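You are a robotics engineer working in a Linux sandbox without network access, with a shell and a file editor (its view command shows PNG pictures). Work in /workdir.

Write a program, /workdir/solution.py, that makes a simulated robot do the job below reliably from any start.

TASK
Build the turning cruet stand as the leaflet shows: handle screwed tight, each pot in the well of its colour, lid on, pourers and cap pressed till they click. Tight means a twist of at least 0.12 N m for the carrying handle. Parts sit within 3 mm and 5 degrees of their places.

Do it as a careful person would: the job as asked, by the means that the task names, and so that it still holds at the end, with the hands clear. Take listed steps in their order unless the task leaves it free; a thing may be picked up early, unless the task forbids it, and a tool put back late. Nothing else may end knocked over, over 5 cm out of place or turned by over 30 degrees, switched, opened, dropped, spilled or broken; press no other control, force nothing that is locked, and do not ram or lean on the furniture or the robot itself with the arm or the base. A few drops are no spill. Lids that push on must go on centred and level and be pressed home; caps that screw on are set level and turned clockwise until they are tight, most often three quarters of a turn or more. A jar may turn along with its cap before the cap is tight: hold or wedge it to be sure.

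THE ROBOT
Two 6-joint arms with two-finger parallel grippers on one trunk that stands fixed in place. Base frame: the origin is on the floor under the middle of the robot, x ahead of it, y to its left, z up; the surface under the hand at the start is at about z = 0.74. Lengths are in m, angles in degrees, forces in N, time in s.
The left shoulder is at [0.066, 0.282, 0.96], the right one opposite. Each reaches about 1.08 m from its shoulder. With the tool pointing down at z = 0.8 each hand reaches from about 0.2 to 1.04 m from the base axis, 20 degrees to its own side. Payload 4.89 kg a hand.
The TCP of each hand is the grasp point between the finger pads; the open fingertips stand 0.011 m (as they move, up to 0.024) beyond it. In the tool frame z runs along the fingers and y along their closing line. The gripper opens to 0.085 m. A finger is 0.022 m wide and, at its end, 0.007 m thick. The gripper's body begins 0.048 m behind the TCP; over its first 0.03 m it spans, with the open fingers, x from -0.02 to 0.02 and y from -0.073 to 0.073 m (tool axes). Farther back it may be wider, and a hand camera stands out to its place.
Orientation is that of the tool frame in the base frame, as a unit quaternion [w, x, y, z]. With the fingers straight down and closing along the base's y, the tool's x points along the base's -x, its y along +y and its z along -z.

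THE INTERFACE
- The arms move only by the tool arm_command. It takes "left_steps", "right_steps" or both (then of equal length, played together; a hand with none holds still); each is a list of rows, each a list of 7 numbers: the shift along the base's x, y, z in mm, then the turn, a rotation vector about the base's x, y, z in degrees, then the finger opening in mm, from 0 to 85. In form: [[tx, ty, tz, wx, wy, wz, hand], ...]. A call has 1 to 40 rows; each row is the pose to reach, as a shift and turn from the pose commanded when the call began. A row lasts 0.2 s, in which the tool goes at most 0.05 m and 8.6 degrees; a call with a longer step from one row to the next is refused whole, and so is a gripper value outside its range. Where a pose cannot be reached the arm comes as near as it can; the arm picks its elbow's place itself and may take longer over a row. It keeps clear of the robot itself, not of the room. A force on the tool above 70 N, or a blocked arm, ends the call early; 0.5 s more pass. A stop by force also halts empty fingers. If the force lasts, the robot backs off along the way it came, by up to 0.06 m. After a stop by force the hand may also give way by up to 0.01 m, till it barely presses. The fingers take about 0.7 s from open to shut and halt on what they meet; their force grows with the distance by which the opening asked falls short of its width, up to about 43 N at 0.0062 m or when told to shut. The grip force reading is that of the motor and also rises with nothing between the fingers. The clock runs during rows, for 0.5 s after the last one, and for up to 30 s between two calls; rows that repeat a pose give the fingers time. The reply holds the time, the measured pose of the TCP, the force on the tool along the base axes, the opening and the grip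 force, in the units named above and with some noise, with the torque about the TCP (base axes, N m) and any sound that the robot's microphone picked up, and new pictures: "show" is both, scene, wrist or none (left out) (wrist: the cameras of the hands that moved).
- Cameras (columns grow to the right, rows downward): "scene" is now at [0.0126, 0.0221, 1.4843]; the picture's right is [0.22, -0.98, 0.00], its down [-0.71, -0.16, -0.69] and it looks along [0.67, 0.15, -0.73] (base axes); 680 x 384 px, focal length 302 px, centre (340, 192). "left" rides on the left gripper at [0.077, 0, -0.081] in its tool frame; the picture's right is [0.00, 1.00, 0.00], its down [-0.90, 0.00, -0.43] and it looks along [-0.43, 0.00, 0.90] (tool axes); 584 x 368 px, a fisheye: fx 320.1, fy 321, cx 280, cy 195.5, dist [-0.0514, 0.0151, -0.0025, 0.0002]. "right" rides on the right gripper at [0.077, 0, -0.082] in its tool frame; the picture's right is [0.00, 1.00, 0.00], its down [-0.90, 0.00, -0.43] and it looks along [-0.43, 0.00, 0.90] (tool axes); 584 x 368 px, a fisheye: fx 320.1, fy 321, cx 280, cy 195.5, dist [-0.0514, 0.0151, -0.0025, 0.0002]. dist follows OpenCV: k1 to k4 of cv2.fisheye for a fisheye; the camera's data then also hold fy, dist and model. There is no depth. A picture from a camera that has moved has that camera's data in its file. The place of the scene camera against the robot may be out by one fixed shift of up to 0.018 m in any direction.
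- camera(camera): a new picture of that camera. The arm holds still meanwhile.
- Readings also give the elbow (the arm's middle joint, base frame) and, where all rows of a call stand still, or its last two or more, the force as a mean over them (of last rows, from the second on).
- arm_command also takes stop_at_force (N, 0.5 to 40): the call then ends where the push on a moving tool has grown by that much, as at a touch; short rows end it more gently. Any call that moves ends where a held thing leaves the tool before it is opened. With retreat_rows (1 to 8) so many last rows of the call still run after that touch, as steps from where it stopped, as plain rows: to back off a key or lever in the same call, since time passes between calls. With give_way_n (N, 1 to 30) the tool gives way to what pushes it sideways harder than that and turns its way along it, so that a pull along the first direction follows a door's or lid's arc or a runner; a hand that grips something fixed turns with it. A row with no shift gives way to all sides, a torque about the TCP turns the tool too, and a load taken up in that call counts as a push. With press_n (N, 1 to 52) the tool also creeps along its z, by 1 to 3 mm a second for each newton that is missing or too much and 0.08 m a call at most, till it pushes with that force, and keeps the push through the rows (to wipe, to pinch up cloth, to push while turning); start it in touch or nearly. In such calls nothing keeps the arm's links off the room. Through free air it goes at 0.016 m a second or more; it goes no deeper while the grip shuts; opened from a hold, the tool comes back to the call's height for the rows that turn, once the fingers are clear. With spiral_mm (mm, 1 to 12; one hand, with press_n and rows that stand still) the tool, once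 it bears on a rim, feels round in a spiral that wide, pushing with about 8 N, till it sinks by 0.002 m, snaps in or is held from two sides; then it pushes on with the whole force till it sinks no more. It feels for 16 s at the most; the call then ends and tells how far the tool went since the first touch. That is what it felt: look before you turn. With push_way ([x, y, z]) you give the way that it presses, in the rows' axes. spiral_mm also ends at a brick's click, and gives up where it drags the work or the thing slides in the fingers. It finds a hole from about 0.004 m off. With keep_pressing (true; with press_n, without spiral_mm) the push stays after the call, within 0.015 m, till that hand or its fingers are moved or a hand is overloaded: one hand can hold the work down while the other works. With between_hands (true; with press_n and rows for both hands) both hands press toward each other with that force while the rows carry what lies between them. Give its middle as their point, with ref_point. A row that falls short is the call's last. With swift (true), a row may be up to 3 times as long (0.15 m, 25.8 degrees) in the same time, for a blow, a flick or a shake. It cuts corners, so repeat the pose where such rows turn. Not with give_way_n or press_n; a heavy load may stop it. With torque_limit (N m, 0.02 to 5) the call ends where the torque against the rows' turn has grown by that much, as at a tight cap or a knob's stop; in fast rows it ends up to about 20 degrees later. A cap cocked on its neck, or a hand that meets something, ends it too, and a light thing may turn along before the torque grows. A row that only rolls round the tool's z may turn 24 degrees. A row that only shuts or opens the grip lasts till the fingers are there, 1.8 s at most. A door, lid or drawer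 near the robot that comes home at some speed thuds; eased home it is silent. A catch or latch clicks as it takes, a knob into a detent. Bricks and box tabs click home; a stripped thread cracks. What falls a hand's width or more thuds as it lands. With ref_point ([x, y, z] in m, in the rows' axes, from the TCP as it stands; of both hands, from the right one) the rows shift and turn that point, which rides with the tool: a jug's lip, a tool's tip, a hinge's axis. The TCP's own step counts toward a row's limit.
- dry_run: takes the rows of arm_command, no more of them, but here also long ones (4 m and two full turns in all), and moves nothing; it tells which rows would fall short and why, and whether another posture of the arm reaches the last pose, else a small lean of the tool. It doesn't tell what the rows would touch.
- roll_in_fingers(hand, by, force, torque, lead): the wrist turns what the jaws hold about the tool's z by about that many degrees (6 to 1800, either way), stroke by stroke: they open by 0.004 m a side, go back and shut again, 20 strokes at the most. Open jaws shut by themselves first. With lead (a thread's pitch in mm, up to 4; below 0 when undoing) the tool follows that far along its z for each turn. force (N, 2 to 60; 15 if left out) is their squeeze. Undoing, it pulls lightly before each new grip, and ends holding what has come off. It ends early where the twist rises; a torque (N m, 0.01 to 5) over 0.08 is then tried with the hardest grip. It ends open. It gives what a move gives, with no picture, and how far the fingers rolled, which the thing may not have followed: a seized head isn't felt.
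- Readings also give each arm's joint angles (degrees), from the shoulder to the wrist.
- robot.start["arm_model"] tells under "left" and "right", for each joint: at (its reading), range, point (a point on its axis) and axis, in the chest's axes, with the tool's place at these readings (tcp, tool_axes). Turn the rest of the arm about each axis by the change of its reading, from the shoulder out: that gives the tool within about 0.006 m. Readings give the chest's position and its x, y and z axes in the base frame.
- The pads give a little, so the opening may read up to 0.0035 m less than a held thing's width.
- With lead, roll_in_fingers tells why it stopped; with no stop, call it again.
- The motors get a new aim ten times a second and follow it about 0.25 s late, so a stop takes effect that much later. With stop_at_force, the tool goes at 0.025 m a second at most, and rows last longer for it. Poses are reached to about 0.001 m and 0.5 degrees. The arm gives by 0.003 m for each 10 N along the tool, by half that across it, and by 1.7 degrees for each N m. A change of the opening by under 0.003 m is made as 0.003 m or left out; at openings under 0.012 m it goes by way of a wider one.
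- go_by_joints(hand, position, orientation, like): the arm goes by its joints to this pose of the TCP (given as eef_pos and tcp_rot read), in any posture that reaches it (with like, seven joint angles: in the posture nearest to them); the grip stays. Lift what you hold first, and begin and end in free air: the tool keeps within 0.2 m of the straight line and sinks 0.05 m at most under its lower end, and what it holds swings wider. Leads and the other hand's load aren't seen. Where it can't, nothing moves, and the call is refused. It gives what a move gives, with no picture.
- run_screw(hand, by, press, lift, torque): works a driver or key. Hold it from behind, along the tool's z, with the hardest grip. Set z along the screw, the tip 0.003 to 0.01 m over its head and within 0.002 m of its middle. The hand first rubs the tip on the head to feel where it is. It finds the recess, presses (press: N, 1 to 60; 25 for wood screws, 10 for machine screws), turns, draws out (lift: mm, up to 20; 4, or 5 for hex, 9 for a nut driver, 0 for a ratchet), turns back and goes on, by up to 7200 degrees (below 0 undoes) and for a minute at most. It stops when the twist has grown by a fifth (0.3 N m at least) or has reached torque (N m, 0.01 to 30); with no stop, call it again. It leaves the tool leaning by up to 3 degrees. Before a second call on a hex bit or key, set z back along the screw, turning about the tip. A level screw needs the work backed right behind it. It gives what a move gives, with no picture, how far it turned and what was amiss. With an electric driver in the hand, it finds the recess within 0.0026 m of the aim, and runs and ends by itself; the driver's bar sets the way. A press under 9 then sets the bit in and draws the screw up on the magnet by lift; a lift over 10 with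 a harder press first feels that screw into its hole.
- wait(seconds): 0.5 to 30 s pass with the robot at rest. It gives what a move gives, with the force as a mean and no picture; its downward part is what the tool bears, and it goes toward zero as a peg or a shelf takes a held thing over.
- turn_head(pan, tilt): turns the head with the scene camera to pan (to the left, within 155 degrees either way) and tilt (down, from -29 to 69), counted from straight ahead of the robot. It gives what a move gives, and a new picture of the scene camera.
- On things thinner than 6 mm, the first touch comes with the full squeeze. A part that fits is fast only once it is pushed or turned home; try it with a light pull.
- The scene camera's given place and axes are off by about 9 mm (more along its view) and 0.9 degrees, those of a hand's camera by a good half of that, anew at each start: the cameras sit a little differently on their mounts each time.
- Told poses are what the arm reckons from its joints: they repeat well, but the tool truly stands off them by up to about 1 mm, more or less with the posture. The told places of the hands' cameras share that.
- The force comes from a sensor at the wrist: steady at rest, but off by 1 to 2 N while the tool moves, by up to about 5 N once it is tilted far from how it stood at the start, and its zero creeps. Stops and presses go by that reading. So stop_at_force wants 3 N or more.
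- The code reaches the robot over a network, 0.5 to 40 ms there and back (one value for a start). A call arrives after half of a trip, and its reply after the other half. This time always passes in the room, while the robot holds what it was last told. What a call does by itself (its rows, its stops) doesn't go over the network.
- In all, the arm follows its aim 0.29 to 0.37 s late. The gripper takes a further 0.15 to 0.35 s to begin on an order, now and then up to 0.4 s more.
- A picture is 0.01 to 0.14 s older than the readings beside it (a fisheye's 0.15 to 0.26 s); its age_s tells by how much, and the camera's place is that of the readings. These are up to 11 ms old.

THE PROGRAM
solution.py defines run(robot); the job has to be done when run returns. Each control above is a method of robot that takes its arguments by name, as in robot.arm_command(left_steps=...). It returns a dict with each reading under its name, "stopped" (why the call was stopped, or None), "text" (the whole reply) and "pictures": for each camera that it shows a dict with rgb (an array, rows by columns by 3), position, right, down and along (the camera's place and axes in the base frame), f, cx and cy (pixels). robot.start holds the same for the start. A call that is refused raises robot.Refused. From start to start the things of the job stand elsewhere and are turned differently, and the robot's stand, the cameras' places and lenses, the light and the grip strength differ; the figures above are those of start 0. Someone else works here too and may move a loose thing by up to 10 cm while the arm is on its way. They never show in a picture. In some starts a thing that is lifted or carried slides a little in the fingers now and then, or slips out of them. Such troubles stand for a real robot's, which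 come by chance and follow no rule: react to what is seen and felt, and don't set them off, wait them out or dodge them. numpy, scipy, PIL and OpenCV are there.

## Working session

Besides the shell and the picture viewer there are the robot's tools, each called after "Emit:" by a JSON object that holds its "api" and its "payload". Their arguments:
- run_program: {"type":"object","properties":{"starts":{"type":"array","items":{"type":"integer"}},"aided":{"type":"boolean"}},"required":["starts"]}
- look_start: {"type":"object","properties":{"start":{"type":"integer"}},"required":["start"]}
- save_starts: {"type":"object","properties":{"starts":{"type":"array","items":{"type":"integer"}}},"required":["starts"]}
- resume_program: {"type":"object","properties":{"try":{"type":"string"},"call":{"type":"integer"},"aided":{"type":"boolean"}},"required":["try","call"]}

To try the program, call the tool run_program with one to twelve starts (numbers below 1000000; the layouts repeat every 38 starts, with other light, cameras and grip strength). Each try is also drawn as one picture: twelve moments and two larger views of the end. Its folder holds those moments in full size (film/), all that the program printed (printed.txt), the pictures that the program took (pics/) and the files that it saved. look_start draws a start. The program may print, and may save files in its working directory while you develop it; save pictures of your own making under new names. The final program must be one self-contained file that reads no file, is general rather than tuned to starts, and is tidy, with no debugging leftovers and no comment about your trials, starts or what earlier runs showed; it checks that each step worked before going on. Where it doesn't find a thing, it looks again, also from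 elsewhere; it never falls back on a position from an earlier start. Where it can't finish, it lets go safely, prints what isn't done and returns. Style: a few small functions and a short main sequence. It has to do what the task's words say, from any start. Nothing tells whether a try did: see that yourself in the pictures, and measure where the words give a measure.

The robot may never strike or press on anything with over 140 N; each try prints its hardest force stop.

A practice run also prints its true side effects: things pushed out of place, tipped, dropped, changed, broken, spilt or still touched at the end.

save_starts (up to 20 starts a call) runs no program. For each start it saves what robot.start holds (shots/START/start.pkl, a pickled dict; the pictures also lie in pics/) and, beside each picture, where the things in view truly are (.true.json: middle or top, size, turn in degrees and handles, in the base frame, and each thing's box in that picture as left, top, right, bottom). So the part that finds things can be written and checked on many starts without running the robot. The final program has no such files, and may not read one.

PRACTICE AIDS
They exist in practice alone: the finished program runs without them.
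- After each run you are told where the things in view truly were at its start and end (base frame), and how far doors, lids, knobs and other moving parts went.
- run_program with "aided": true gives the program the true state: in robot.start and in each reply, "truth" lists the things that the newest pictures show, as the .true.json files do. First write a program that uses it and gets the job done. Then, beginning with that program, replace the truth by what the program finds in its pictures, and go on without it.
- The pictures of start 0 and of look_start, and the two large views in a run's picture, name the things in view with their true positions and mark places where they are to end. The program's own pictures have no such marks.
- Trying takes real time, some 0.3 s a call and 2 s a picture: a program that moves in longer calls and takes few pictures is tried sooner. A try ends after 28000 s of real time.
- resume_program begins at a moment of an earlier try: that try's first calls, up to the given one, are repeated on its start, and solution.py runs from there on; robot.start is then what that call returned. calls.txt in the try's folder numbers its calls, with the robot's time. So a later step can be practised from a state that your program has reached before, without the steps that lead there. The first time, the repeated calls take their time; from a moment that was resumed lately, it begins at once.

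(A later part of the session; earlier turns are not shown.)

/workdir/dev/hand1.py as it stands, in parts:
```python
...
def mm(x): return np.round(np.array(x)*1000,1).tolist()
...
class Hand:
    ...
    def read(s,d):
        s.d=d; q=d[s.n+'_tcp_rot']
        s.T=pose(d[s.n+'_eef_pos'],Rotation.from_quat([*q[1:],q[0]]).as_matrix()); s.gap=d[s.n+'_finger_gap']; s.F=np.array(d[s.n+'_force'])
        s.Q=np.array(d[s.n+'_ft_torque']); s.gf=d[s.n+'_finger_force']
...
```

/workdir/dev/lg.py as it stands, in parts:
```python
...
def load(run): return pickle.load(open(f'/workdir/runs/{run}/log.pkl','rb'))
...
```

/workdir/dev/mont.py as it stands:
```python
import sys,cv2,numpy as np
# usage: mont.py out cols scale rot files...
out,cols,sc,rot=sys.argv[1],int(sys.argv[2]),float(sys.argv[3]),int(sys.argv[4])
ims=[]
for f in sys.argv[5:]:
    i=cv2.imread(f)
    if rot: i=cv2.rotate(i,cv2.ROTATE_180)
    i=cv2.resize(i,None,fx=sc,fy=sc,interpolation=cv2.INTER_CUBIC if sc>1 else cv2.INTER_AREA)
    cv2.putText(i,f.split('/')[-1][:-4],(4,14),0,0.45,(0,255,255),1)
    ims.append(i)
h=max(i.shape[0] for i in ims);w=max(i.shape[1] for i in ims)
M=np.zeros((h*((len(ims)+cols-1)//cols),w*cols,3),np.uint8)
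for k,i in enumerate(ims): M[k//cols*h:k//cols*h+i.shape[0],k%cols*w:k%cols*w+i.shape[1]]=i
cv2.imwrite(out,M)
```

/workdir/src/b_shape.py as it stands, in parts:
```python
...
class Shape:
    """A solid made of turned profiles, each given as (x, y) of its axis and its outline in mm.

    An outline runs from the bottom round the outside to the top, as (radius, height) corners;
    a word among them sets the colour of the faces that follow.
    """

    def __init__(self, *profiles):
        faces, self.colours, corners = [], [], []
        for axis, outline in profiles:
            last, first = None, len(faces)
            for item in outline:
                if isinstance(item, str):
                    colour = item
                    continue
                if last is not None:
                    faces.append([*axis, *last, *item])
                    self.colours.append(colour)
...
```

```bash
cd /workdir && cat dev/hand1.py dev/m6.py dev/shapeopt.py dev/vis.py dev/lg.py dev/cal1.py
```

```text
import pickle
LOG=[]
M0=pose([0.077,0,-0.0815],Rotation.from_euler('ZYX',[90,0,-25.5],degrees=True).as_matrix())
MOUNT={'left':nudged(M0,np.r_[np.array([10.3,-.8,-6.6])*MM,np.radians([-.17,.08,-.42])]),'right':nudged(M0,np.r_[np.array([0,7.2,4.3])*MM,np.radians([-.07,-.28,-.19])])}
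def ik(s,T):
    R=T[:3,:3]
    W=T[:3,3]-0.242*R[:,2]-[0.06,0.42*s,0.96]
    rho=np.hypot(W[0],W[1]); yaw=np.degrees(np.arctan2(W[1],W[0])+s*np.arcsin(0.134/rho))
    b,g,r=Rotation.from_matrix(turn(Z,-yaw)@R@DOWN).as_euler('YXZ',degrees=True)
    d=np.sqrt(rho**2-0.134**2)-0.1*np.cos(np.radians(b)); h=W[2]+0.1*np.sin(np.radians(b))
    L=np.hypot(d,h); c=(L*L-0.425**2-0.392**2)/(2*0.425*0.392)
    assert c<=1,T
    return np.array([yaw,b,g,r])
def fkR(q): return turn(Z,q[0])@Rotation.from_euler('YXZ',q[1:],degrees=True).as_matrix()@DOWN
def mm(x): return np.round(np.array(x)*1000,1).tolist()
def down(p,yaw=0): return pose(p,turn(Z,yaw)@DOWN)
class Hand:
    def __init__(s,robot,name):
        s.r=robot; s.n=name; s.s=1 if name=='left' else -1; s.read(robot.start); s.g=85 if s.gap>0.08 else s.gap*1000 if s.gf<5 else 0; s.aim=s.T.copy(); s.mount=MOUNT[name]
    def read(s,d):
        s.d=d; q=d[s.n+'_tcp_rot']
        s.T=pose(d[s.n+'_eef_pos'],Rotation.from_quat([*q[1:],q[0]]).as_matrix()); s.gap=d[s.n+'_finger_gap']; s.F=np.array(d[s.n+'_force'])
        s.Q=np.array(d[s.n+'_ft_torque']); s.gf=d[s.n+'_finger_force']
    def extra(s):
        return [l for l in s.d['text'].split('\n') if not l.startswith(('left_','right_','time_s','chest','head','left joints','right joints'))]
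    def send(s,path,**kw):
        rows=[[*((T[:3,3]-s.aim[:3,3])*1000),*Rotation.from_matrix(T[:3,:3]@s.aim[:3,:3].T).as_rotvec(degrees=True),s.g] for T in path]
        d=s.r.arm_command(**{s.n+'_steps':[[float(x) for x in r] for r in rows]},**kw); s.read(d)
        s.aim=s.T.copy() if d['stopped'] or kw.get('press_n') else path[-1]
        if s.extra(): print('    >',' | '.join(s.extra()).replace('the force on the tool changed by as much as was asked; the commanded pose now lies on the row\'s line, as far along as the tool got','TOUCH'))
        return d
    def go(s,T,g=None,v=0.04,hold=2,**kw):
        if g is not None: s.g=g
        q1=ik(s.s,T); q0=ik(s.s,s.aim); p0=s.aim[:3,3]; p=T[:3,3]
        n=1
        while True:
            P=[pose(p0+(p-p0)*t,fkR(q0+(q1-q0)*t)) for t in np.linspace(0,1,n+1)]
            if np.linalg.norm(p-p0)/n<=v and max(Rotation.from_matrix(a[:3,:3]@b[:3,:3].T).magnitude() for a,b in zip(P,P[1:]))<np.radians(7.5): break
            n+=1
        P=P[1:]
        while len(P)>20: s.send(P[:18],**kw); P=P[18:]
        return s.send(P+[P[-1]]*hold,**kw)
    def exact(s,T,**kw):
        s.go(T,**kw); e0=s.T[:3,3]-T[:3,3]; a0=np.degrees(Rotation.from_matrix(s.T[:3,:3]@T[:3,:3].T).magnitude())
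        s.send([pose(s.aim[:3,3]-e0,T[:3,:3]@s.T[:3,:3].T@s.aim[:3,:3])]*3)
        print('  exact',mm(e0),round(a0,2),'->',mm(s.T[:3,3]-T[:3,3]),round(np.degrees(Rotation.from_matrix(s.T[:3,:3]@T[:3,:3].T).magnitude()),2))
    def exact(s,T,**kw): s.go(T,**kw)
    def by(s,d,**kw): return s.go(shifted(s.aim,d),**kw)
    def touch(s,dz,F=5,v=0.003):
        p0=s.T[:3,3].copy(); s.by([0,0,-dz],v=v,hold=0,stop_at_force=F); s.show('touch',p0)
    def show(s,t,p0=None): print(' ',t,mm(s.T[:3,3]),'' if p0 is None else mm(s.T[:3,3]-p0),'F',s.F.tolist(),'Q',s.Q.tolist(),'gap',mm(s.gap),s.gf,'t',s.d['time_s'])
    def grip(s,g):
        s.g=g; d=s.send([s.aim]*2); s.show(f'grip {g}'); return d
    def look(s,target,dist,R,label=''):
        c=(pose(axes=R)@s.mount); s.go(pose(np.array(target)-c[:3,3]-dist*c[:3,2],R)); return s.pic(label)
    def pic(s,label=''):
        d=s.r.camera(camera=s.n); p=d['pictures'][s.n]
        LOG.append(dict(pic=p,hand=s.n,p=s.T[:3,3],R=s.T[:3,:3],gap=s.gap,label=label,truth=d.get('truth')))
        return View(p,s.T,s.gap,s.mount)
    def held(s,n,guess,label='held'):
        v=s.pic(label+' '+n); f=fit([v],SHAPES[n],s.T@guess,[3,.3,2,.5,3,5],s.T[:3,:3]); h=inverse(s.T)@f
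        print('  in hand',n,mm(h[:3,3]),np.round(h[:3,2],3),'expected',mm(guess[:3,3])); return h,v
def dump(): pickle.dump(LOG,open('log.pkl','wb'))
def tr(h,*names):
    d=h.r.camera(camera='scene')
    for t in d['truth']:
        if any(n in t['name'] for n in names): print('  TRUE',t['name'],t['centre'],t['yaw'],t['tilt'],t['foot_top_z'])

def side_grasp(c,a,tilt,along,depth):
    y=unit(np.cross(a,Z)); ah=unit(a*[1,1,0]); z=-np.sin(np.radians(tilt))*ah-np.cos(np.radians(tilt))*Z; R=np.c_[np.cross(y,z),y,z]
    if R[2,0]<-1e-6 or abs(R[2,0])<1e-6 and R[0,0]>0: R=R@turn(Z,180)
    return pose(c+along*a-z*depth,R)
def best_yaw(s,f,h):
    best=None
    for yaw in range(0,360,10):
        G=pose(f[:3,3],turn(Z,yaw)@f[:3,:3])@inverse(h)
        try: q=ik(s,G)
        except AssertionError: continue
        cost=abs(q[1])+.2*abs(q[3])+(q[2]*s>0)*40
        if best is None or cost<best[0]: best=cost,G,q
    return best[1]
def run(robot):
  try:
    L=Hand(robot,'left'); post=np.array([.7291,.1674,0])
    Q=Hand(robot,'right'); L.go(down([.6,.35,1.0]))
    Q.go(down([.795,-.115,.92]),g=58); Q.go(down([.7945,-.115,.814]),v=.02); Q.grip(0); Q.by([0,0,.02]); Q.by([-.1,0,0]); Q.by([0,0,-.02],v=.01); Q.grip(58); Q.by([0,0,.1]); Q.go(down([.5,-.5,1.05]))
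    tt=pose(post+[0,0,.782],turn(Z,-173)); hd=(SHAPES['handle'],pose(post+[0,0,.822]))
    def well(n):
        nonlocal tt
        w=apply(tt,[WELLS[n][0]*MM,WELLS[n][1]*MM,0]); r=w-post; return w*[1,1,0],np.degrees(np.arctan2(r[1],r[0]))+180
    def pick(n,c,z,g,yaw=0,z0=.752):
        L.go(down([c[0],c[1],.97],yaw),g=g); L.go(down([c[0],c[1],z0+z+.04],yaw)); v=L.pic('pre '+n); f=fit([v],SHAPES[n],pose([c[0],c[1],z0]),[5,5,.3,.2,.2,9]); print(n,mm(f[:3,3]))
        L.go(down(f[:3,3]+[0,0,z],yaw),v=.02); L.grip(0); h=inverse(L.T)@f; L.go(down([c[0],c[1],.93+z],yaw)); return h
    def over(n,h,wn,z):
        nonlocal tt
        w,yaw=well(wn); L.go(down(w+[0,0,.93+h[2,3]],yaw)); L.go(down(w+[0,0,z+.012+h[2,3]],yaw)); h,v=L.held(n,h)
        tt=fit([v],SHAPES['turntable'],tt,[1,1,.5,.2,.2,5],others=[hd,(SHAPES[n],L.T@h)]); print('tt',mm(tt[:3,3]),np.degrees(np.arctan2(tt[1,0],tt[0,0])))
        w,_=well(wn); G=down(w+[0,0,z+.004+h[2,3]],yaw); return shifted(G,(w-(G@h)[:3,3])*[1,1,0]),h
    def trials(G,h,offs,dz,F=5):
        for off in offs:
            L.go(shifted(G,G[:3,:3]@[off[0]*MM,off[1]*MM,0]),v=.02); L.by([0,0,-dz],v=.002,hold=0,stop_at_force=F)
            print('   off',off,'tool err',mm(G[:3,:3].T@(L.T[:3,3]-G[:3,3]))[:2],'bottom z',mm((L.T@h)[2,3]),L.F)
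            if off!=offs[-1]: L.go(pose([*L.aim[:2,3],G[2,3]],G[:3,:3]),v=.01)
    for n,c,z,g in (('soy',(.695,-.115),.072,58),):
        h=pick(n,c,z,g); G,h=over(n,h,n,.80)
        trials(G,h,[(3,0),(2,0),(-1.2,0),(0,0)],.02); L.grip(g); L.by([0,0,.09]); tr(L,{'holder':'holder','pot':'chilli pot','soy':'soy'}[n],'turnt')
    L.go(down([.62,.2,1.0])); L.g=44
    n='pourer'; a=unit(np.array([-.69,-.72,0])); c=np.array([.585,.172,.7645]); f=pose(c-.018*a,swing(Z,a))
    v=L.look(c,.17,DOWN,n); f=fit([v],SHAPES[n],f,[5,5,.3,1,1,10]); a=f[:3,2]; c=apply(f,SHAPES[n].middle); print(mm(c),a)
    T=side_grasp(c,a,40,-.0035,.0195)
    L.go(shifted(T,[0,0,.08])); L.go(shifted(T,-.03*T[:3,2])); L.pic('pre pourer'); L.go(T,v=.02); L.grip(0); h=inverse(L.T)@f
    L.by([0,0,.12]); h,v=L.held(n,h)
    G=best_yaw(1,pose([.56,.40,.752]),h); print(ik(1,G))
    L.go(shifted(G,[0,0,.1])); L.go(shifted(G,[0,0,.005]),v=.02); L.held(n,h); L.touch(.012,3,.002); L.grip(44); L.by(-.06*G[:3,2],v=.02); L.pic('stood'); tr(L,'pourer')
    L.by([0,0,.1]); h=pick(n,(.56,.40),.035,40); G,h=over(n,h,'soy',.869)
    trials(G,h,[(3,0),(2,0),(-1.2,0),(0,0)],.016)
    for F in (10,20,30,40):
        L.send([L.aim]*5,press_n=F); L.show(f'press {F}'); print(mm((L.T@h)[2,3]))
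        if 'click' in L.d['text']: break
    L.held(n,h); L.grip(40); L.by([0,0,.06]); tr(L,'pourer','soy','turnt')
    h=pick('lid',(.664,.015),.042,30); G,h=over('lid',h,'pot',.833)
    trials(G,h,[(3,0),(2,0),(0,0)],.016); L.grip(30); L.by([0,0,.09]); tr(L,'chilli','turnt')
    h=pick('cap',(.566,.111),.029,48); G,h=over('cap',h,'holder',.850)
    trials(G,h,[(3,0),(2,0),(-1.2,0),(0,0)],.024)
    for F in (10,20,30,40):
        L.send([L.aim]*5,press_n=F); L.show(f'press {F}'); print(mm((L.T@h)[2,3]))
        if 'click' in L.d['text']: break
    L.held('cap',h); L.grip(48); L.by([0,0,.09]); tr(L,'toothpick','turnt')
    L.g=85
    for yaw in (0,90,-90): L.look(post+[0,0,.84],.22,turn(Z,yaw)@DOWN,'stand')
  finally: dump()
from vis import *
import copy
def dist_face(s,P):
    d=P[:,None,:2]-s.axis; r=np.linalg.norm(d,axis=2); q=np.stack([r,np.broadcast_to(P[:,2:],r.shape)],-1)-s.start
    t=np.clip((q*s.run).sum(-1)/s.length**2,0,1); e=np.linalg.norm(q-t[...,None]*s.run,axis=2); f=e.argmin(1); k=np.arange(len(P))
    return f,t[k,f],np.arctan2(d[k,f,1],d[k,f,0])
def profiles(s):
    out=[];i=0
    while i<len(s.axis):
        j=i
        while j<len(s.axis) and np.allclose(s.axis[j],s.axis[i]): j+=1
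        out.append([s.axis[i]/MM,np.vstack([s.start[i:j],s.start[j-1]+s.run[j-1]])/MM,s.colours[i:j]]); i=j
    return out
def build(pr):
    L=[]
    for ax,v,c in pr:
        o=[c[0],tuple(v[0])]
        for k in range(1,len(v)): o+=[c[k-1],tuple(v[k])]
        L.append((tuple(ax),o))
    return Shape(*L)
def params(pr,s):
    G=[]
    for i,(ax,v,c) in enumerate(pr):
        if np.abs(ax).sum()>0: G+=[(i,'ax',0,1.),(i,'ax',1,1.)]
        for d in (0,1):
            groups=[[0]]
            for k in range(1,len(v)):
                if abs(v[k,d]-v[k-1,d])<1e-6: groups[-1].append(k)
                else: groups.append([k])
            if np.allclose(v[0],v[-1]) and len(groups)>1: groups[0]+=groups.pop()
            for g in groups:
                val=v[g[0],d]
                if abs(val)<1e-6: continue
                G.append((i,g,d,0.1 if abs(val*MM-(s.radius,s.height)[d])<1e-6 else 1.))
    return G
def add(pr,G,x):
    pr=copy.deepcopy(pr)
    for (i,g,d,_),a in zip(G,x):
        if g=='ax': pr[i][0][d]+=a
        else: pr[i][1][g,d]+=a
    return pr
def optimise(s,obs,iters=(2.5,2,1.5,1.2,1.2,1.2)):
    # obs: [view, frame, slack, others]
    pr=profiles(s); G=params(pr,s); n=len(G); x=np.zeros(n); f0=[o[1].copy() for o in obs]; F=[o[1].copy() for o in obs]
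    sig=np.array([g[3] for g in G])
    for it,reach in enumerate(iters):
        s=build(add(pr,G,x)); D=[build(add(pr,G,x+1e-3*e)) for e in np.eye(n)]
        H=np.diag(20/sig**2); g=-H@x; tot=[]
        for k,(v,_,slack,others) in enumerate(obs):
            F[k]=fit([v],s,f0[k],slack,others=others,reaches=(3,2,reach,reach))
            P,J,m,w=find_edges(v,s,F[k],reach,others)
            if len(P)<20: continue
            w=w/(1+(m/(0.4*reach))**2); fa,t,b=dist_face(s,apply(inverse(F[k]),P)); base=s.on_face(fa,t,b)[0]; Jl=J@F[k][:3,:3]
            A=np.stack([((d.on_face(fa,t,b)[0]-base)*Jl).sum(1)/1e-3 for d in D],1); B=np.c_[J,np.cross(P-F[k][:3,3],J)]
            Hb=B.T@(B*w[:,None])+np.diag(5/(np.array(slack)*np.repeat([MM,np.radians(1)],3))**2); C=A.T@(B*w[:,None])
            H+=A.T@(A*w[:,None])-C@np.linalg.solve(Hb,C.T); g+=A.T@(w*m); tot.append(np.c_[m,w])
        x+=np.linalg.solve(H,g); tot=np.concatenate(tot)
        if it in(0,len(iters)-1): print('  rms',round(np.sqrt(np.average(tot[:,0]**2,weights=tot[:,1])),3),len(obs),end='')
    print('  mean dz',np.round(np.mean([(a-b)[2,3] for a,b in zip(F,f0)])*1000,2))
    for ax,v,c in add(pr,G,x): print('   ',np.round(ax,1).tolist(),[tuple(np.round(p,1).tolist()) for p in v])
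    return build(add(pr,G,x)),F
if __name__=='__main__':
    MT={'left':nudged(M0,np.r_[np.array([10.3,-.8,-6.6])*MM,np.radians([-.17,.08,-.42])]),'right':nudged(M0,np.r_[np.array([0,7.2,4.3])*MM,np.radians([-.07,-.28,-.19])])}
    OBS={}
    for run in('006_start0','007_start0','008_start0','010_start0','011_start0'):
        for e in load(run):
            v=View(e['pic'],pose(e['p'],e['R']),e['gap'],MT[e['hand']]); items=[]
            for t in e['truth'] or []:
                n=NAME.get(t['name'])
                if n and t['tilt']<=1: items.append((n,pose(np.array(t['centre'])-SHAPES[n].middle,turn(Z,t['yaw']))))
                elif n in('handle','vinegar','pourer') and run=='006_start0' and e['label'] in('cal','handle top','pourer top'):
                    a={'handle':[-.983,.172,.09],'vinegar':[1,-.03,0],'pourer':[-.68,-.73,0] if t['centre'][1]>0 else [-.14,.99,0]}[n]; R=swing(Z,unit(np.array(a,float)))
                    items.append((n,pose(t['centre']-R@SHAPES[n].middle,R)))
            for n,f in items:
                c=apply(f,SHAPES[n].middle)
                if np.linalg.norm(c-v.camera[:3,3])<0.27 and v.shows(apply(f,SHAPES[n].skin)).mean()>0.5 and not(e['label'].split()[0] in('side','below') and c[2]>.85 and n!='lid'):
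                    sl=[.7,.7,.5,.3,.3,1] if f[2,2]>.9 else [.7,.7,.5,.5,.5,3]
                    OBS.setdefault(n,[]).append((v,f,sl,[(SHAPES[m],g) for m,g in items if g is not f]))
    OBS['soy']+=OBS.pop('vinegar')
    for n in sys.argv[1:] or OBS: print(n,end=''); optimise(SHAPES[n],OBS[n])
import sys,pickle,glob
sys.path.insert(0,'/workdir/dev')
for f in sorted(glob.glob('/workdir/src/[a-d]_*.py')): exec(compile(open(f).read(),f,'exec'))
from lg import *
NAME={'iron foot':'foot','bearing ring':'ring','bamboo turntable':'turntable','soy sauce cruet':'soy','vinegar cruet':'vinegar','chilli pot':'pot','chilli pot lid':'lid','toothpick holder':'holder','carrying handle':'handle','steel pourer':'pourer','toothpick cap':'cap'}
M0=pose([0.077,0,-0.0815],Rotation.from_euler('ZYX',[90,0,-25.5],degrees=True).as_matrix())
def campose(p):
    return pose(p['position'],Rotation.from_matrix(np.array([p['right'],p['down'],p['along']]).T).as_matrix())
def draw(view,items,sc=2,rgb=None):
    i=cv2.resize(view.rgb[:,:,::-1].copy(),None,fx=sc,fy=sc,interpolation=cv2.INTER_CUBIC)
    for shape,frame in items:
        P,T,N,F,O=shape.contour(apply(inverse(frame),view.camera[:3,3])); P=apply(frame,P)
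        s=view.shows(P,[x for x in items if x[1] is not frame])
        for (u,v),o in zip((view.pixels(P[s])+0.5)*sc-0.5,O[s]):
            u,v=int(round(u)),int(round(v))
            i[max(v,0):v+1+(sc>2),max(u,0):u+1+(sc>2)]=(0,255,255) if o else (255,0,255)
    return cv2.rotate(i,cv2.ROTATE_180)
import pickle,cv2,numpy as np,sys
def load(run): return pickle.load(open(f'/workdir/runs/{run}/log.pkl','rb'))
def montage(ims,cols,out):
    h=max(i.shape[0] for i in ims);w=max(i.shape[1] for i in ims)
    M=np.zeros((h*((len(ims)+cols-1)//cols),w*cols,3),np.uint8)
    for k,i in enumerate(ims): M[k//cols*h:k//cols*h+i.shape[0],k%cols*w:k%cols*w+i.shape[1]]=i
    cv2.imwrite(out,M)
def im(e,sc=1,txt='',crop=None):
    i=cv2.rotate(e['pic']['rgb'][:,:,::-1].copy(),cv2.ROTATE_180)
    if crop: i=i[crop[1]:crop[3],crop[0]:crop[2]]
    i=cv2.resize(i,None,fx=sc,fy=sc,interpolation=cv2.INTER_CUBIC if sc>1 else cv2.INTER_AREA)
    cv2.putText(i,txt+' '+e['label'],(4,14),0,0.45,(0,255,255),1); return i
from vis import *
L=load('006_start0')
def tp(n,c,yaw=0): return [SHAPES[n],pose([c[0],c[1],0.752],turn(Z,yaw))]
def ba(es,objs,mode,reaches=(6,6,5,4,3,2,2,1.5,1.5,1.2,1.2),mount=None):
    mount=M0.copy() if mount is None else mount
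    V=[View(e['pic'],campose(e['pic'])@inverse(M0) if mode=='cam' else pose(e['p'],e['R']),e['gap'],mount) for e in es]
    for reach in reaches:
        n=6+6*len(objs); H=np.zeros((n,n)); g=np.zeros(n); res=[]
        for v in V:
            v.mount=mount; rr=[]
            for k,(s,f) in enumerate(objs):
                P,J,m,w=find_edges(v,s,f,reach,[o for o in objs if o[1] is not f])
                if len(P)<5: continue
                w=w/(1+(m/(0.4*reach))**2)
                Jt=J@v.tool[:3,:3]; Pt=apply(inverse(v.tool),P)-mount[:3,3]
                A=np.c_[-Jt,-np.cross(Pt,Jt),J,np.cross(P-f[:3,3],J)]
                idx=np.r_[0:6,6+6*k:12+6*k]
                H[np.ix_(idx,idx)]+=A.T@(A*w[:,None]); g[idx]+=A.T@(w*m); rr.append(np.c_[m,w])
            rr=np.concatenate(rr); res.append(np.sqrt(np.average(rr[:,0]**2,weights=rr[:,1])))
        pr=np.r_[[1e4]*3,[1e3]*3,np.tile([1e3,1e3,1e12,1e10,1e10,10],len(objs))]
        if reach<2: pr[8::6]=1e7
        d=np.linalg.solve(H+np.diag(pr),g)
        mount=nudged(mount,d[:6])
        for k,o in enumerate(objs): o[1]=nudged(o[1],d[6+6*k:12+6*k])
    for v in V: v.mount=mount
    print(mode,np.round(res,2),np.round((mount[:3,3]-M0[:3,3])*1000,2),np.round(Rotation.from_matrix(mount[:3,:3]@M0[:3,:3].T).as_rotvec(degrees=True),2))
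    print([list(np.round(o[1][:3,3]*1000,1).tolist()) for o in objs])
    return V,mount
if __name__=='__main__':
  out={}
  for mode in('tcp','cam'):
    objs=[tp('ring',(.585,.251)),tp('foot',(.729,.167)),tp('turntable',(.662,.481),-180),tp('cap',(.566,.111)),tp('lid',(.664,.015))]
    V,m=ba(L[0:15],objs,mode); out[mode,'left']=m
    objs2=[tp('ring',(.585,.251)),tp('foot',(.729,.167)),tp('cap',(.566,.111)),tp('lid',(.664,.015)),tp('pot',(.709,-.131)),tp('holder',(.63,-.128)),tp('soy',(.795,-.115))]
    V2,m=ba(L[16:26],objs2,mode); out[mode,'right']=m
  pickle.dump(out,open('/workdir/dev/mount0.pkl','wb'))
  montage([draw(V[1],objs,1.5),draw(V[10],objs,1.5),draw(V2[0],objs2,1.5),draw(V2[3],objs2,1.5)],2,'/tmp/a.png')
```

View /workdir/start0/pics/000_scene.png

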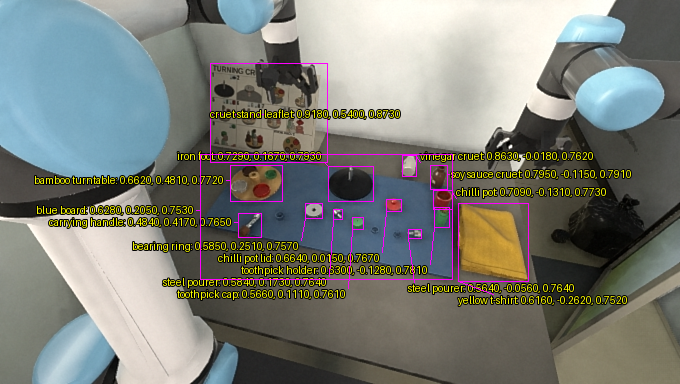

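```bash
cd /workdir/dev && sed -i "s/OBS.pop('vinegar')/OBS.pop('vinegar',[])/" shapeopt.py && time python shapeopt.py; cd ..; python tab2.py | head -60; cat shots/0/pics/*scene*.true.json | head -c 3500; ls shots/0 shots/0/pics
```

```text
ring  rms 0.585 13  rms 0.376 13  mean dz -0.05
    [0.0, 0.0] [(7.7, 0.0), (25.9, 0.0), (25.9, 10.0), (7.7, 10.0), (7.7, 0.0)]
handle  rms 0.827 12  rms 0.448 12  mean dz -0.15
    [0.0, 0.0] [(0.0, 0.0), (8.6, 0.0), (8.6, 14.0), (6.3, 16.0), (6.3, 58.2), (11.8, 58.2), (15.0, 61.4), (15.0, 80.0), (11.2, 84.0), (0.0, 84.0)]
pourer  rms 0.727 21  rms 0.477 21  mean dz -0.07
    [0.0, 0.0] [(0.0, 0.0), (6.2, 0.0), (7.5, 2.1), (7.5, 8.8), (12.5, 8.8), (12.5, 18.8), (3.9, 21.6), (2.8, 36.0), (0.0, 36.0)]
cap  rms 0.683 19  rms 0.39 19  mean dz -0.05
    [0.0, 0.0] [(0.0, 16.0), (15.0, 16.0), (15.0, 0.0), (16.9, 0.0), (16.9, 16.6), (15.0, 19.0), (1.9, 19.0), (0.0, 19.0)]
foot  rms 0.735 24  rms 0.44 24  mean dz 0.02
    [0.0, 0.0] [(0.0, 0.0), (75.0, 0.0), (75.0, 5.9), (70.0, 8.0), (50.0, 14.0), (28.0, 20.0), (5.8, 20.0), (5.8, 68.7), (3.8, 68.7), (3.8, 79.8), (2.8, 81.0), (0.0, 81.0)]
turntable  rms 0.783 19  rms 0.342 19  mean dz 0.01
    [0.0, 0.0] [(7.0, 0.0), (86.0, 0.0), (86.0, 5.5), (15.8, 5.5), (15.8, 37.6), (14.2, 39.5), (7.0, 39.5), (7.0, 0.0)]
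    [39.7, 39.6] [(0.0, 5.0), (28.0, 5.0), (28.0, 16.6), (25.5, 16.6), (25.5, 6.6), (0.0, 6.6)]
    [-39.6, 39.5] [(0.0, 5.0), (20.0, 5.0), (20.0, 16.5), (17.6, 16.5), (17.6, 6.9), (0.0, 6.9)]
    [-39.5, -39.6] [(0.0, 5.0), (26.0, 5.0), (26.0, 16.7), (23.8, 16.7), (23.8, 7.0), (0.0, 7.0)]
    [39.6, -39.6] [(0.0, 5.0), (25.9, 5.0), (25.9, 16.8), (23.5, 16.8), (23.5, 6.2), (0.0, 6.2)]
lid  rms 0.647 29  rms 0.41 29  mean dz -0.02
    [0.0, 0.0] [(0.0, 0.0), (17.0, 0.0), (19.5, 7.9), (24.0, 7.9), (24.0, 9.1), (8.0, 16.2), (8.0, 26.7), (4.7, 30.0), (0.0, 30.0)]
holder  rms 0.711 23  rms 0.454 23  mean dz 0.01
    [0.0, 0.0] [(0.0, 0.0), (15.1, 0.0), (16.0, 1.0), (16.0, 49.6), (13.2, 49.6), (13.2, 59.0), (12.1, 59.0), (12.1, 57.4), (0.0, 57.4)]
soy  rms 0.711 12  rms 0.466 12  mean dz -0.08
    [0.0, 0.0] [(0.0, 0.0), (20.0, 0.0), (22.0, 1.8), (22.0, 49.9), (20.1, 55.4), (17.1, 60.6), (11.5, 65.0), (11.5, 74.1), (12.8, 76.3), (12.8, 78.0), (9.0, 78.0), (9.0, 60.0), (0.0, 60.0)]
pot  rms 0.63 19  rms 0.437 19  mean dz -0.08
    [0.0, 0.0] [(0.0, 0.0), (22.0, 0.0), (23.9, 1.8), (23.9, 40.6), (23.1, 42.0), (20.9, 42.0), (20.9, 24.9), (0.0, 24.9)]
0 12 [0.628, 0.205] -90.0 vinegar cruet(0.863,-0.018,0.762 t90) []
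1 12 [0.685, 0.234] -90.0 vinegar cruet(0.925,-0.03,0.762 t90); toothpick holder(0.903,0.073,0.756 t90) []
2 12 [0.744, 0.12] -90.0 bearing ring(0.565,-0.027,0.754 t22); chilli pot lid(0.927,-0.02,0.761 t29) []
3 12 [0.675, 0.236] -91.0 vinegar cruet(0.91,-0.059,0.762 t90); steel pourer(0.862,-0.13,0.752 t90); toothpick cap(0.905,0.212,0.749 t180) []
4 12 [0.695, 0.188] -90.0 bearing ring(0.518,0.289,0.755 t23); soy sauce cruet(0.932,-0.036,0.762 t90) []
5 12 [0.687, 0.15] -90.0 chilli pot(0.747,-0.236,0.768 t25) []
6 12 [0.745, 0.038] -90.0 carrying handle(0.655,0.178,0.794 t0) []
7 12 [0.732, 0.106] -88.0 soy sauce cruet(0.898,-0.331,0.762 t90) []
8 12 [0.62, 0.089] -89.0 chilli pot(0.81,-0.14,0.768 t23); toothpick holder(0.842,0.163,0.756 t90); carrying handle(0.45,0.254,0.761 t73) []
9 12 [0.695, 0.088] -90.0 toothpick holder(0.839,-0.325,0.756 t90); toothpick cap(0.874,-0.054,0.757 t35) []
10 12 [0.695, 0.088] -90.0 bearing ring(0.518,-0.091,0.754 t22); soy sauce cruet(0.945,-0.276,0.762 t90); toothpick cap(0.915,-0.118,0.749 t180) []
11 12 [0.744, 0.104] -90.0 chilli pot(0.849,-0.279,0.769 t27) []
12 12 [0.695, 0.088] -90.0 soy sauce cruet(0.934,-0.075,0.762 t90); vinegar cruet(0.932,-0.153,0.762 t90); chilli pot(0.846,-0.304,0.767 t19) []
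13 12 [0.695, 0.038] -90.0 vinegar cruet(0.455,-0.113,0.762 t90); chilli pot lid(0.724,-0.346,0.761 t30) []
14 12 [0.631, 0.154] -91.0 steel pourer(0.917,-0.018,0.753 t90) []
15 12 [0.695, 0.038] -90.0 chilli pot(0.88,-0.32,0.768 t25); carrying handle(0.514,0.21,0.761 t73); steel pourer(0.449,-0.086,0.753 t90); steel pourer(0.783,-0.409,0.753 t90) []
16 12 [0.695, 0.088] -90.0 iron foot(0.882,0.068,0.791 t8); steel pourer(0.73,-0.313,0.751 t119) []
17 12 [0.645, 0.088] -90.0 toothpick cap(0.429,-0.098,0.749 t180) []
18 12 [0.695, 0.188] -90.0 vinegar cruet(0.926,-0.024,0.762 t90); steel pourer(0.51,0.291,0.752 t90) []
19 12 [0.645, 0.188] -90.0 vinegar cruet(0.874,0.033,0.762 t90); chilli pot(0.462,0.003,0.769 t28); carrying handle(0.555,0.328,0.794 t0) []
20 12 [0.695, 0.088] -90.0 vinegar cruet(0.93,-0.055,0.762 t90); toothpick holder(0.483,-0.103,0.756 t90) []
21 12 [0.745, 0.138] -90.0 soy sauce cruet(0.514,-0.002,0.762 t90); toothpick holder(0.972,-0.191,0.756 t90) []
22 12 [0.793, 0.228] -90.0  []
23 12 [0.743, 0.219] -90.0  []
24 12 [0.645, 0.138] -90.0  []
25 12 [0.695, 0.138] -90.0 vinegar cruet(0.925,-0.092,0.762 t90); toothpick cap(0.511,-0.015,0.756 t25) []
26 12 [0.688, 0.227] -90.0  []
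27 11 [0.695, 0.188] -90.0 vinegar cruet(0.862,-0.257,0.762 t90); toothpick holder(0.911,-0.066,0.756 t90) []
28 12 [0.745, 0.188] -90.0 chilli pot(0.934,0.052,0.767 t20); toothpick holder(0.957,0.125,0.756 t90); carrying handle(0.558,0.341,0.758 t95); steel pourer(0.788,-0.197,0.752 t90) []
29 12 [0.745, 0.138] -90.0 vinegar cruet(0.984,0.043,0.762 t90); chilli pot lid(0.77,-0.245,0.762 t32) []
30 12 [0.645, 0.238] -90.0 steel pourer(0.837,0.09,0.752 t90) []
31 12 [0.728, 0.169] -90.0 chilli pot(0.909,-0.154,0.769 t27); toothpick holder(0.949,-0.078,0.756 t90) []
32 12 [0.745, 0.038] -90.0 steel pourer(0.866,-0.345,0.752 t90) []
33 12 [0.636, 0.024] -90.0  []
34 12 [0.645, 0.088] -90.0 carrying handle(0.555,0.228,0.794 t0); toothpick cap(0.858,-0.011,0.749 t180) []
35 12 [0.695, 0.138] -90.0 chilli pot(0.877,-0.058,0.769 t31); chilli pot lid(0.775,-0.246,0.761 t30); carrying handle(0.525,0.291,0.761 t72) []
36 12 [0.645, 0.238] -90.0 chilli pot lid(0.829,-0.14,0.761 t27) []
37 12 [0.695, 0.038] -90.0 chilli pot(0.877,-0.118,0.769 t32); chilli pot lid(0.88,-0.284,0.761 t28); toothpick holder(0.837,-0.349,0.769 t0) []
iron foot [ 0.621 -0.006  0.791] [0.882 0.284 0.793]
bearing ring [ 0.477 -0.091  0.754] [0.913 0.299 0.757]
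bamboo turntable [0.608 0.261 0.772] [0.831 0.576 0.772]
soy sauce cruet [ 0.514 -0.345  0.762] [0.945 0.18  0.791]
vinegar cruet [ 0.455 -0.257  0.762] [0.984 0.17  0.791]
chilli pot [ 0.462 -0.331  0.767] [0.949 0.245 0.773]
chilli pot lid [ 0.499 -0.346  0.761] [0.949 0.22  0.767]
toothpick holder [ 0.483 -0.349  0.756] [0.972 0.198 0.781]
carrying handle [0.45  0.168 0.758] [0.679 0.486 0.794]
steel pourer [ 0.449 -0.409  0.751] [0.917 0.291 0.765]
toothpick cap [ 0.429 -0.238  0.749] [0.915 0.28  0.761]
{"time_s": 0.0, "things": [{"name": "iron foot", "centre": [0.729, 0.167, 0.793], "size": [0.15, 0.15, 0.081], "yaw": 88.0, "tilt": 0, "foot_top_z": [0.752, 0.833], "box": [328, 166, 373, 201]}, {"name": "bearing ring", "centre": [0.585, 0.251, 0.757], "size": [0.052, 0.052, 0.01], "yaw": 156.0, "tilt": 0, "foot_top_z": [0.752, 0.762], "box": [305, 203, 322, 218]}, {"name": "bamboo turntable", "centre": [0.662, 0.481, 0.772], "size": [0.172, 0.172, 0.04], "yaw": -180.0, "tilt": 0, "foot_top_z": [0.752, 0.791], "box": [230, 165, 282, 201]}, {"name": "soy sauce cruet", "centre": [0.795, -0.115, 0.791], "size": [0.044, 0.044, 0.078], "yaw": 27.0, "tilt": 0, "foot_top_z": [0.752, 0.83], "box": [430, 165, 447, 189]}, {"name": "vinegar cruet", "centre": [0.863, -0.018, 0.762], "size": [0.044, 0.044, 0.078], "yaw": 88.0, "tilt": 90, "foot_top_z": [0.735, 0.789], "box": [402, 155, 416, 176]}, {"name": "chilli pot", "centre": [0.709, -0.131, 0.773], "size": [0.048, 0.048, 0.042], "yaw": 21.0, "tilt": 0, "foot_top_z": [0.752, 0.794], "box": [433, 190, 452, 209]}, {"name": "chilli pot lid", "centre": [0.664, 0.015, 0.767], "size": [0.048, 0.048, 0.03], "yaw": 171.0, "tilt": 0, "foot_top_z": [0.752, 0.782], "box": [386, 199, 401, 211]}, {"name": "toothpick holder", "centre": [0.63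, -0.128, 0.781], "size": [0.032, 0.032, 0.059], "yaw": -3.0, "tilt": 0, "foot_top_z": [0.752, 0.811], "box": [434, 207, 449, 227]}, {"name": "carrying handle", "centre": [0.484, 0.417, 0.765], "size": [0.03, 0.03, 0.084], "yaw": -10.0, "tilt": 84, "foot_top_z": [0.746, 0.784], "box": [238, 213, 261, 237]}, {"name": "steel pourer", "centre": [0.584, 0.173, 0.764], "size": [0.025, 0.025, 0.036], "yaw": -35.0, "tilt": 90, "foot_top_z": [0.752, 0.777], "box": [333, 209, 342, 219]}, {"name": "steel pourer", "centre": [0.564, -0.056, 0.764], "size": [0.025, 0.025, 0.036], "yaw": 6.0, "tilt": 90, "foot_top_z": [0.752, 0.777], "box": [408, 229, 421, 238]}, {"name": "toothpick cap", "centre": [0.566, 0.111, 0.761], "size": [0.034, 0.034, 0.019], "yaw": -17.0, "tilt": 0, "foot_top_z": [0.752, 0.771], "box": [352, 217, 363, 229]}, {"name": "yellow t-shirt", "centre": [0.616, -0.262, 0.752], "corners": [[0.491, -0.191, 0.742], [0.495, -0.353, 0.751], [0.715, -0.335, 0.758], [0.711, -0.19, 0.77]], "top_z": 0.779, "own_corners": [[0.491, -0.191, 0.742], [0.504, -0.188, 0.752], [0.592, -0.272, 0.756], [0.597, -0.288, 0.745]], "lies_open": 0.25, "neck": [0.518, -0.333, 0.749], "box": [458, 203, 528, 281]}, {"name": "blue board", "centre": [0.628, 0.205, 0.753], "size": [0.74, 0.34, 0.026], "yaw": -90.0, "tilt": 0, "foot_top_z": [0.74, 0.766], "box": [200, 154, 452, 279]}, {"name": "cruet stand leaflet", "centre": [0.918, 0.54, 0.873], "size": [0.42, 0.193, 0.265], "yaw": -90.0, "tilt": 0, "foot_top_z": [0.74, 1.005], "box": [210, 63, 327, 162]}]}shots/0:
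pics
start.pkl

shots/0/pics:
000_left.json
000_left.png
000_left.true.json
000_right.json
000_right.png
000_right.true.json
000_scene.json
000_scene.png
000_scene.true.json
real	0m24.153s
user	0m26.216s
sys	0m0.391s
```

```bash
cd /workdir && cat > src/c_models.py <<'EOF'


def cup(colour, radius):
    return [colour, (0, 5), (radius + 2.5, 5), (radius + 2.5, 16.6), (radius, 16.6), (radius, 7), (0, 7)]


def cruet(colour):
    return Shape([colour, (0, 0), (20, 0), (22, 2), (22, 50), (20.1, 55.4), (17, 60.6), (11.5, 65), (11.5, 74), (12.8, 76.3),
                  (12.8, 78), (9, 78), 'dark', (9, 60), (0, 60)])


WELLS = {'pot': (39.6, 39.6), 'holder': (-39.6, 39.6), 'soy': (-39.6, -39.6), 'vinegar': (39.6, -39.6)}
SHAPES = {
    'foot': Shape(['dark', (0, 0), (75, 0), (75, 6), (50, 14), (28, 20), (5.9, 20),
                   'steel', (5.9, 68.7), (3.9, 68.7), (3.9, 80), (2.8, 81), (0, 81)]),
    'ring': Shape(['steel', (7.6, 0), (26, 0), (26, 10), (7.6, 10), (7.6, 0)]),
    'turntable': Shape(['bamboo', (7.5, 0), (86, 0), (86, 5.5), (16, 5.5), (16, 37.6), (14.2, 39.5), (7.5, 39.5), (7.5, 0)],
                       (WELLS['pot'], cup('red', 25.5)), (WELLS['holder'], cup('green', 17.5)),
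                       (WELLS['soy'], cup('brown', 23.5)), (WELLS['vinegar'], cup('white', 23.5))),
    'handle': Shape(['steel', (0, 0), (8.6, 0), (8.6, 14), (6.3, 16), (6.3, 58), 'brown', (12, 58), (15, 61.4), (15, 80),
                     (11.2, 84), (0, 84)]),
    'holder': Shape(['green', (0, 0), (15, 0), (16, 1), (16, 49.6), (13.2, 49.6), (13.2, 59), (12, 59),
                     'picks', (12, 57.4), (0, 57.4)]),
    'pot': Shape(['red', (0, 0), (22, 0), (24, 2), (24, 40.6), (23, 42), (21, 42), (21, 25), 'brown', (0, 25)]),
    'soy': cruet('brown'),
    'vinegar': cruet('white'),
    'pourer': Shape(['cork', (0, 0), (6.2, 0), (7.5, 2), (7.5, 8.8), 'steel', (12.5, 8.8), (12.5, 18.8), (3.9, 21.6),
                     (2.8, 36), (0, 36)]),
    'lid': Shape(['red', (0, 0), (17, 0), (19.5, 7.7), (24, 7.7), (24, 9.3), (8, 16.2), (8, 26.7), (4.7, 30), (0, 30)]),
    'cap': Shape(['green', (0, 16), (14.5, 16), (14.5, 0), (17, 0), (17, 16.6), (15, 19), (2, 19), 'dark', (0, 19)]),
}
EOF
python - <<'EOF'
import re
s=open('src/b_shape.py').read()
s=s.replace('''    """A solid made of turned profiles, each given as (x, y) of its axis and its outline in mm.

    An outline runs from the bottom round the outside to the top, as (radius, height) corners;
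    a word among them sets the colour of the faces that follow.
    """

    def __init__(self, *profiles):
        faces, self.colours, corners = [], [], []
        for axis, outline in profiles:''','''    """A turned solid, given by its outline in mm, and any further ones on it, each as ((x, y) of its axis, outline).

    An outline runs from the bottom round the outside to the top, as (radius, height) corners;
    a word among them sets the colour of the faces that follow.
    """

    def __init__(self, body, *extras):
        faces, self.colours, corners = [], [], []
        for axis, outline in (((0, 0), body), *extras):''')
open('src/b_shape.py','w').write(s)
EOF
python - <<'EOF'
import json,numpy as np
for s in range(38):
    T={t['name']:t for t in json.load(open(f'/workdir/shots/{s}/pics/000_scene.true.json'))['things']}
    b=np.array(T['blue board']['centre']); l=T.get('cruet stand leaflet'); t=T.get('yellow t-shirt')
    rel=lambda n: np.round((np.array(T[n]['centre'])-b)[:2],3).tolist() if n in T else None
    print(s,b[:2],T['blue board']['yaw'],'leaf',rel('cruet stand leaflet'),l and l['yaw'],'shirt',rel('yellow t-shirt'),t and t.get('top_z'),'foot',rel('iron foot'),'tt',rel('bamboo turntable'),[k for k in T if k not in ('blue board','cruet stand leaflet','yellow t-shirt') and not any(w in k for w in('foot','ring','turn','cruet','pot','tooth','handle','pourer'))])
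EOF
```

```text
0 [0.628 0.205] -90.0 leaf [0.29, 0.335] -90.0 shirt [-0.012, -0.467] 0.779 foot [0.101, -0.038] tt [0.034, 0.276] []
1 [0.685 0.234] -90.0 leaf None None shirt [-0.019, -0.496] 0.779 foot [-0.064, 0.001] tt [0.042, 0.335] []
2 [0.744 0.12 ] -90.0 leaf None None shirt [-0.028, -0.482] 0.779 foot [0.03, -0.001] tt [0.042, 0.322] []
3 [0.675 0.236] -91.0 leaf [0.294, 0.302] -90.0 shirt [-0.009, -0.498] 0.779 foot [0.051, 0.048] tt [0.072, 0.34] []
4 [0.695 0.188] -90.0 leaf None None shirt [-0.029, -0.5] 0.779 foot [0.026, -0.023] tt [0.06, 0.255] []
5 [0.687 0.15 ] -90.0 leaf None None shirt [-0.021, -0.512] 0.779 foot [0.03, -0.001] tt [0.04, 0.293] []
6 [0.745 0.038] -90.0 leaf None None shirt [-0.029, -0.5] 0.779 foot [0.03, 0.0] tt [-0.035, 0.301] []
7 [0.732 0.106] -88.0 leaf None None shirt [-0.016, -0.518] 0.779 foot [0.017, 0.019] tt [0.037, 0.302] []
8 [0.62  0.089] -89.0 leaf None None shirt [-0.004, -0.5] 0.779 foot [0.03, 0.0] tt [0.026, 0.31] []
9 [0.695 0.088] -90.0 leaf None None shirt [-0.029, -0.5] 0.779 foot [0.045, 0.05] tt [-0.004, 0.317] []
10 [0.695 0.088] -90.0 leaf None None shirt [-0.029, -0.5] 0.779 foot [0.03, 0.0] tt [0.063, 0.24] []
11 [0.744 0.104] -90.0 leaf None None shirt [-0.028, -0.516] 0.779 foot [0.03, 0.0] tt [0.016, 0.252] []
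12 [0.695 0.088] -90.0 leaf None None shirt [-0.029, -0.5] 0.779 foot [0.051, 0.002] tt [0.017, 0.243] []
13 [0.695 0.038] -90.0 leaf None None shirt [-0.029, -0.5] 0.779 foot [0.088, -0.016] tt [0.041, 0.232] []
14 [0.631 0.154] -91.0 leaf [0.288, 0.284] -90.0 shirt [-0.015, -0.516] 0.779 foot [0.043, 0.003] tt [0.019, 0.312] []
15 [0.695 0.038] -90.0 leaf None None shirt [-0.029, -0.499] 0.779 foot [0.093, -0.016] tt [-0.006, 0.223] []
16 [0.695 0.088] -90.0 leaf None None shirt [-0.029, -0.499] 0.779 foot [0.187, -0.02] tt [-0.012, 0.323] []
17 [0.645 0.088] -90.0 leaf [0.274, 0.3] -90.0 shirt [-0.029, -0.5] 0.779 foot [0.01, -0.019] tt [0.034, 0.231] []
18 [0.695 0.188] -90.0 leaf None None shirt [-0.029, -0.5] 0.779 foot [0.03, 0.0] tt [0.012, 0.312] []
19 [0.645 0.188] -90.0 leaf None None shirt [-0.029, -0.5] 0.779 foot [0.022, -0.036] tt [-0.036, 0.292] []
20 [0.695 0.088] -90.0 leaf None None shirt [-0.029, -0.5] 0.779 foot [0.034, -0.025] tt [0.045, 0.219] []
21 [0.745 0.138] -90.0 leaf None None shirt [-0.029, -0.5] 0.779 foot [0.047, 0.042] tt [0.03, 0.318] []
22 [0.793 0.228] -90.0 leaf None None shirt [-0.027, -0.49] 0.779 foot [0.026, 0.031] tt [0.038, 0.276] []
23 [0.743 0.219] -90.0 leaf None None shirt [-0.027, -0.481] 0.779 foot [0.03, 0.0] tt [0.071, 0.342] []
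24 [0.645 0.138] -90.0 leaf None None shirt [-0.029, -0.5] 0.779 foot [0.03, 0.0] tt [-0.016, 0.288] []
25 [0.695 0.138] -90.0 leaf None None shirt [-0.029, -0.499] 0.779 foot [0.03, 0.0] tt [0.015, 0.344] []
26 [0.688 0.227] -90.0 leaf None None shirt [-0.022, -0.489] 0.779 foot [0.04, 0.021] tt [0.072, 0.302] []
27 [0.695 0.188] -90.0 leaf None None shirt [-0.029, -0.5] 0.779 foot [0.03, 0.0] tt [0.043, 0.225] []
28 [0.745 0.188] -90.0 leaf None None shirt [-0.029, -0.5] 0.779 foot [-0.046, -0.055] tt [-0.026, 0.28] []
29 [0.745 0.138] -90.0 leaf None None shirt [-0.029, -0.499] 0.779 foot [0.03, 0.0] tt [0.037, 0.299] []
30 [0.645 0.238] -90.0 leaf [0.274, 0.3] -90.0 shirt [-0.029, -0.5] 0.779 foot [0.03, 0.0] tt [0.046, 0.331] []
31 [0.728 0.169] -90.0 leaf None None shirt [-0.012, -0.481] 0.779 foot [0.044, -0.003] tt [0.016, 0.339] []
32 [0.745 0.038] -90.0 leaf None None shirt [-0.029, -0.499] 0.779 foot [0.004, 0.008] tt [0.06, 0.255] []
33 [0.636 0.024] -90.0 leaf None None shirt [-0.02, -0.486] 0.779 foot [0.025, -0.03] tt [0.041, 0.288] []
34 [0.645 0.088] -90.0 leaf [0.274, 0.3] -90.0 shirt [-0.029, -0.5] 0.779 foot [0.03, 0.0] tt [-0.037, 0.303] []
35 [0.695 0.138] -90.0 leaf None None shirt [-0.029, -0.5] 0.779 foot [0.03, 0.0] tt [-0.028, 0.271] []
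36 [0.645 0.238] -90.0 leaf [0.274, 0.3] -90.0 shirt [-0.029, -0.5] 0.779 foot [0.05, 0.025] tt [-0.029, 0.306] []
37 [0.695 0.038] -90.0 leaf None None shirt [-0.029, -0.5] 0.779 foot [0.133, -0.014] tt [-0.045, 0.294] []
```

```bash
cd /workdir && python dev/mont.py /tmp/a.png 3 0.8 0 shots/{16,37,8,29,28,15}/pics/000_scene.png
```

```text
(no output)
```

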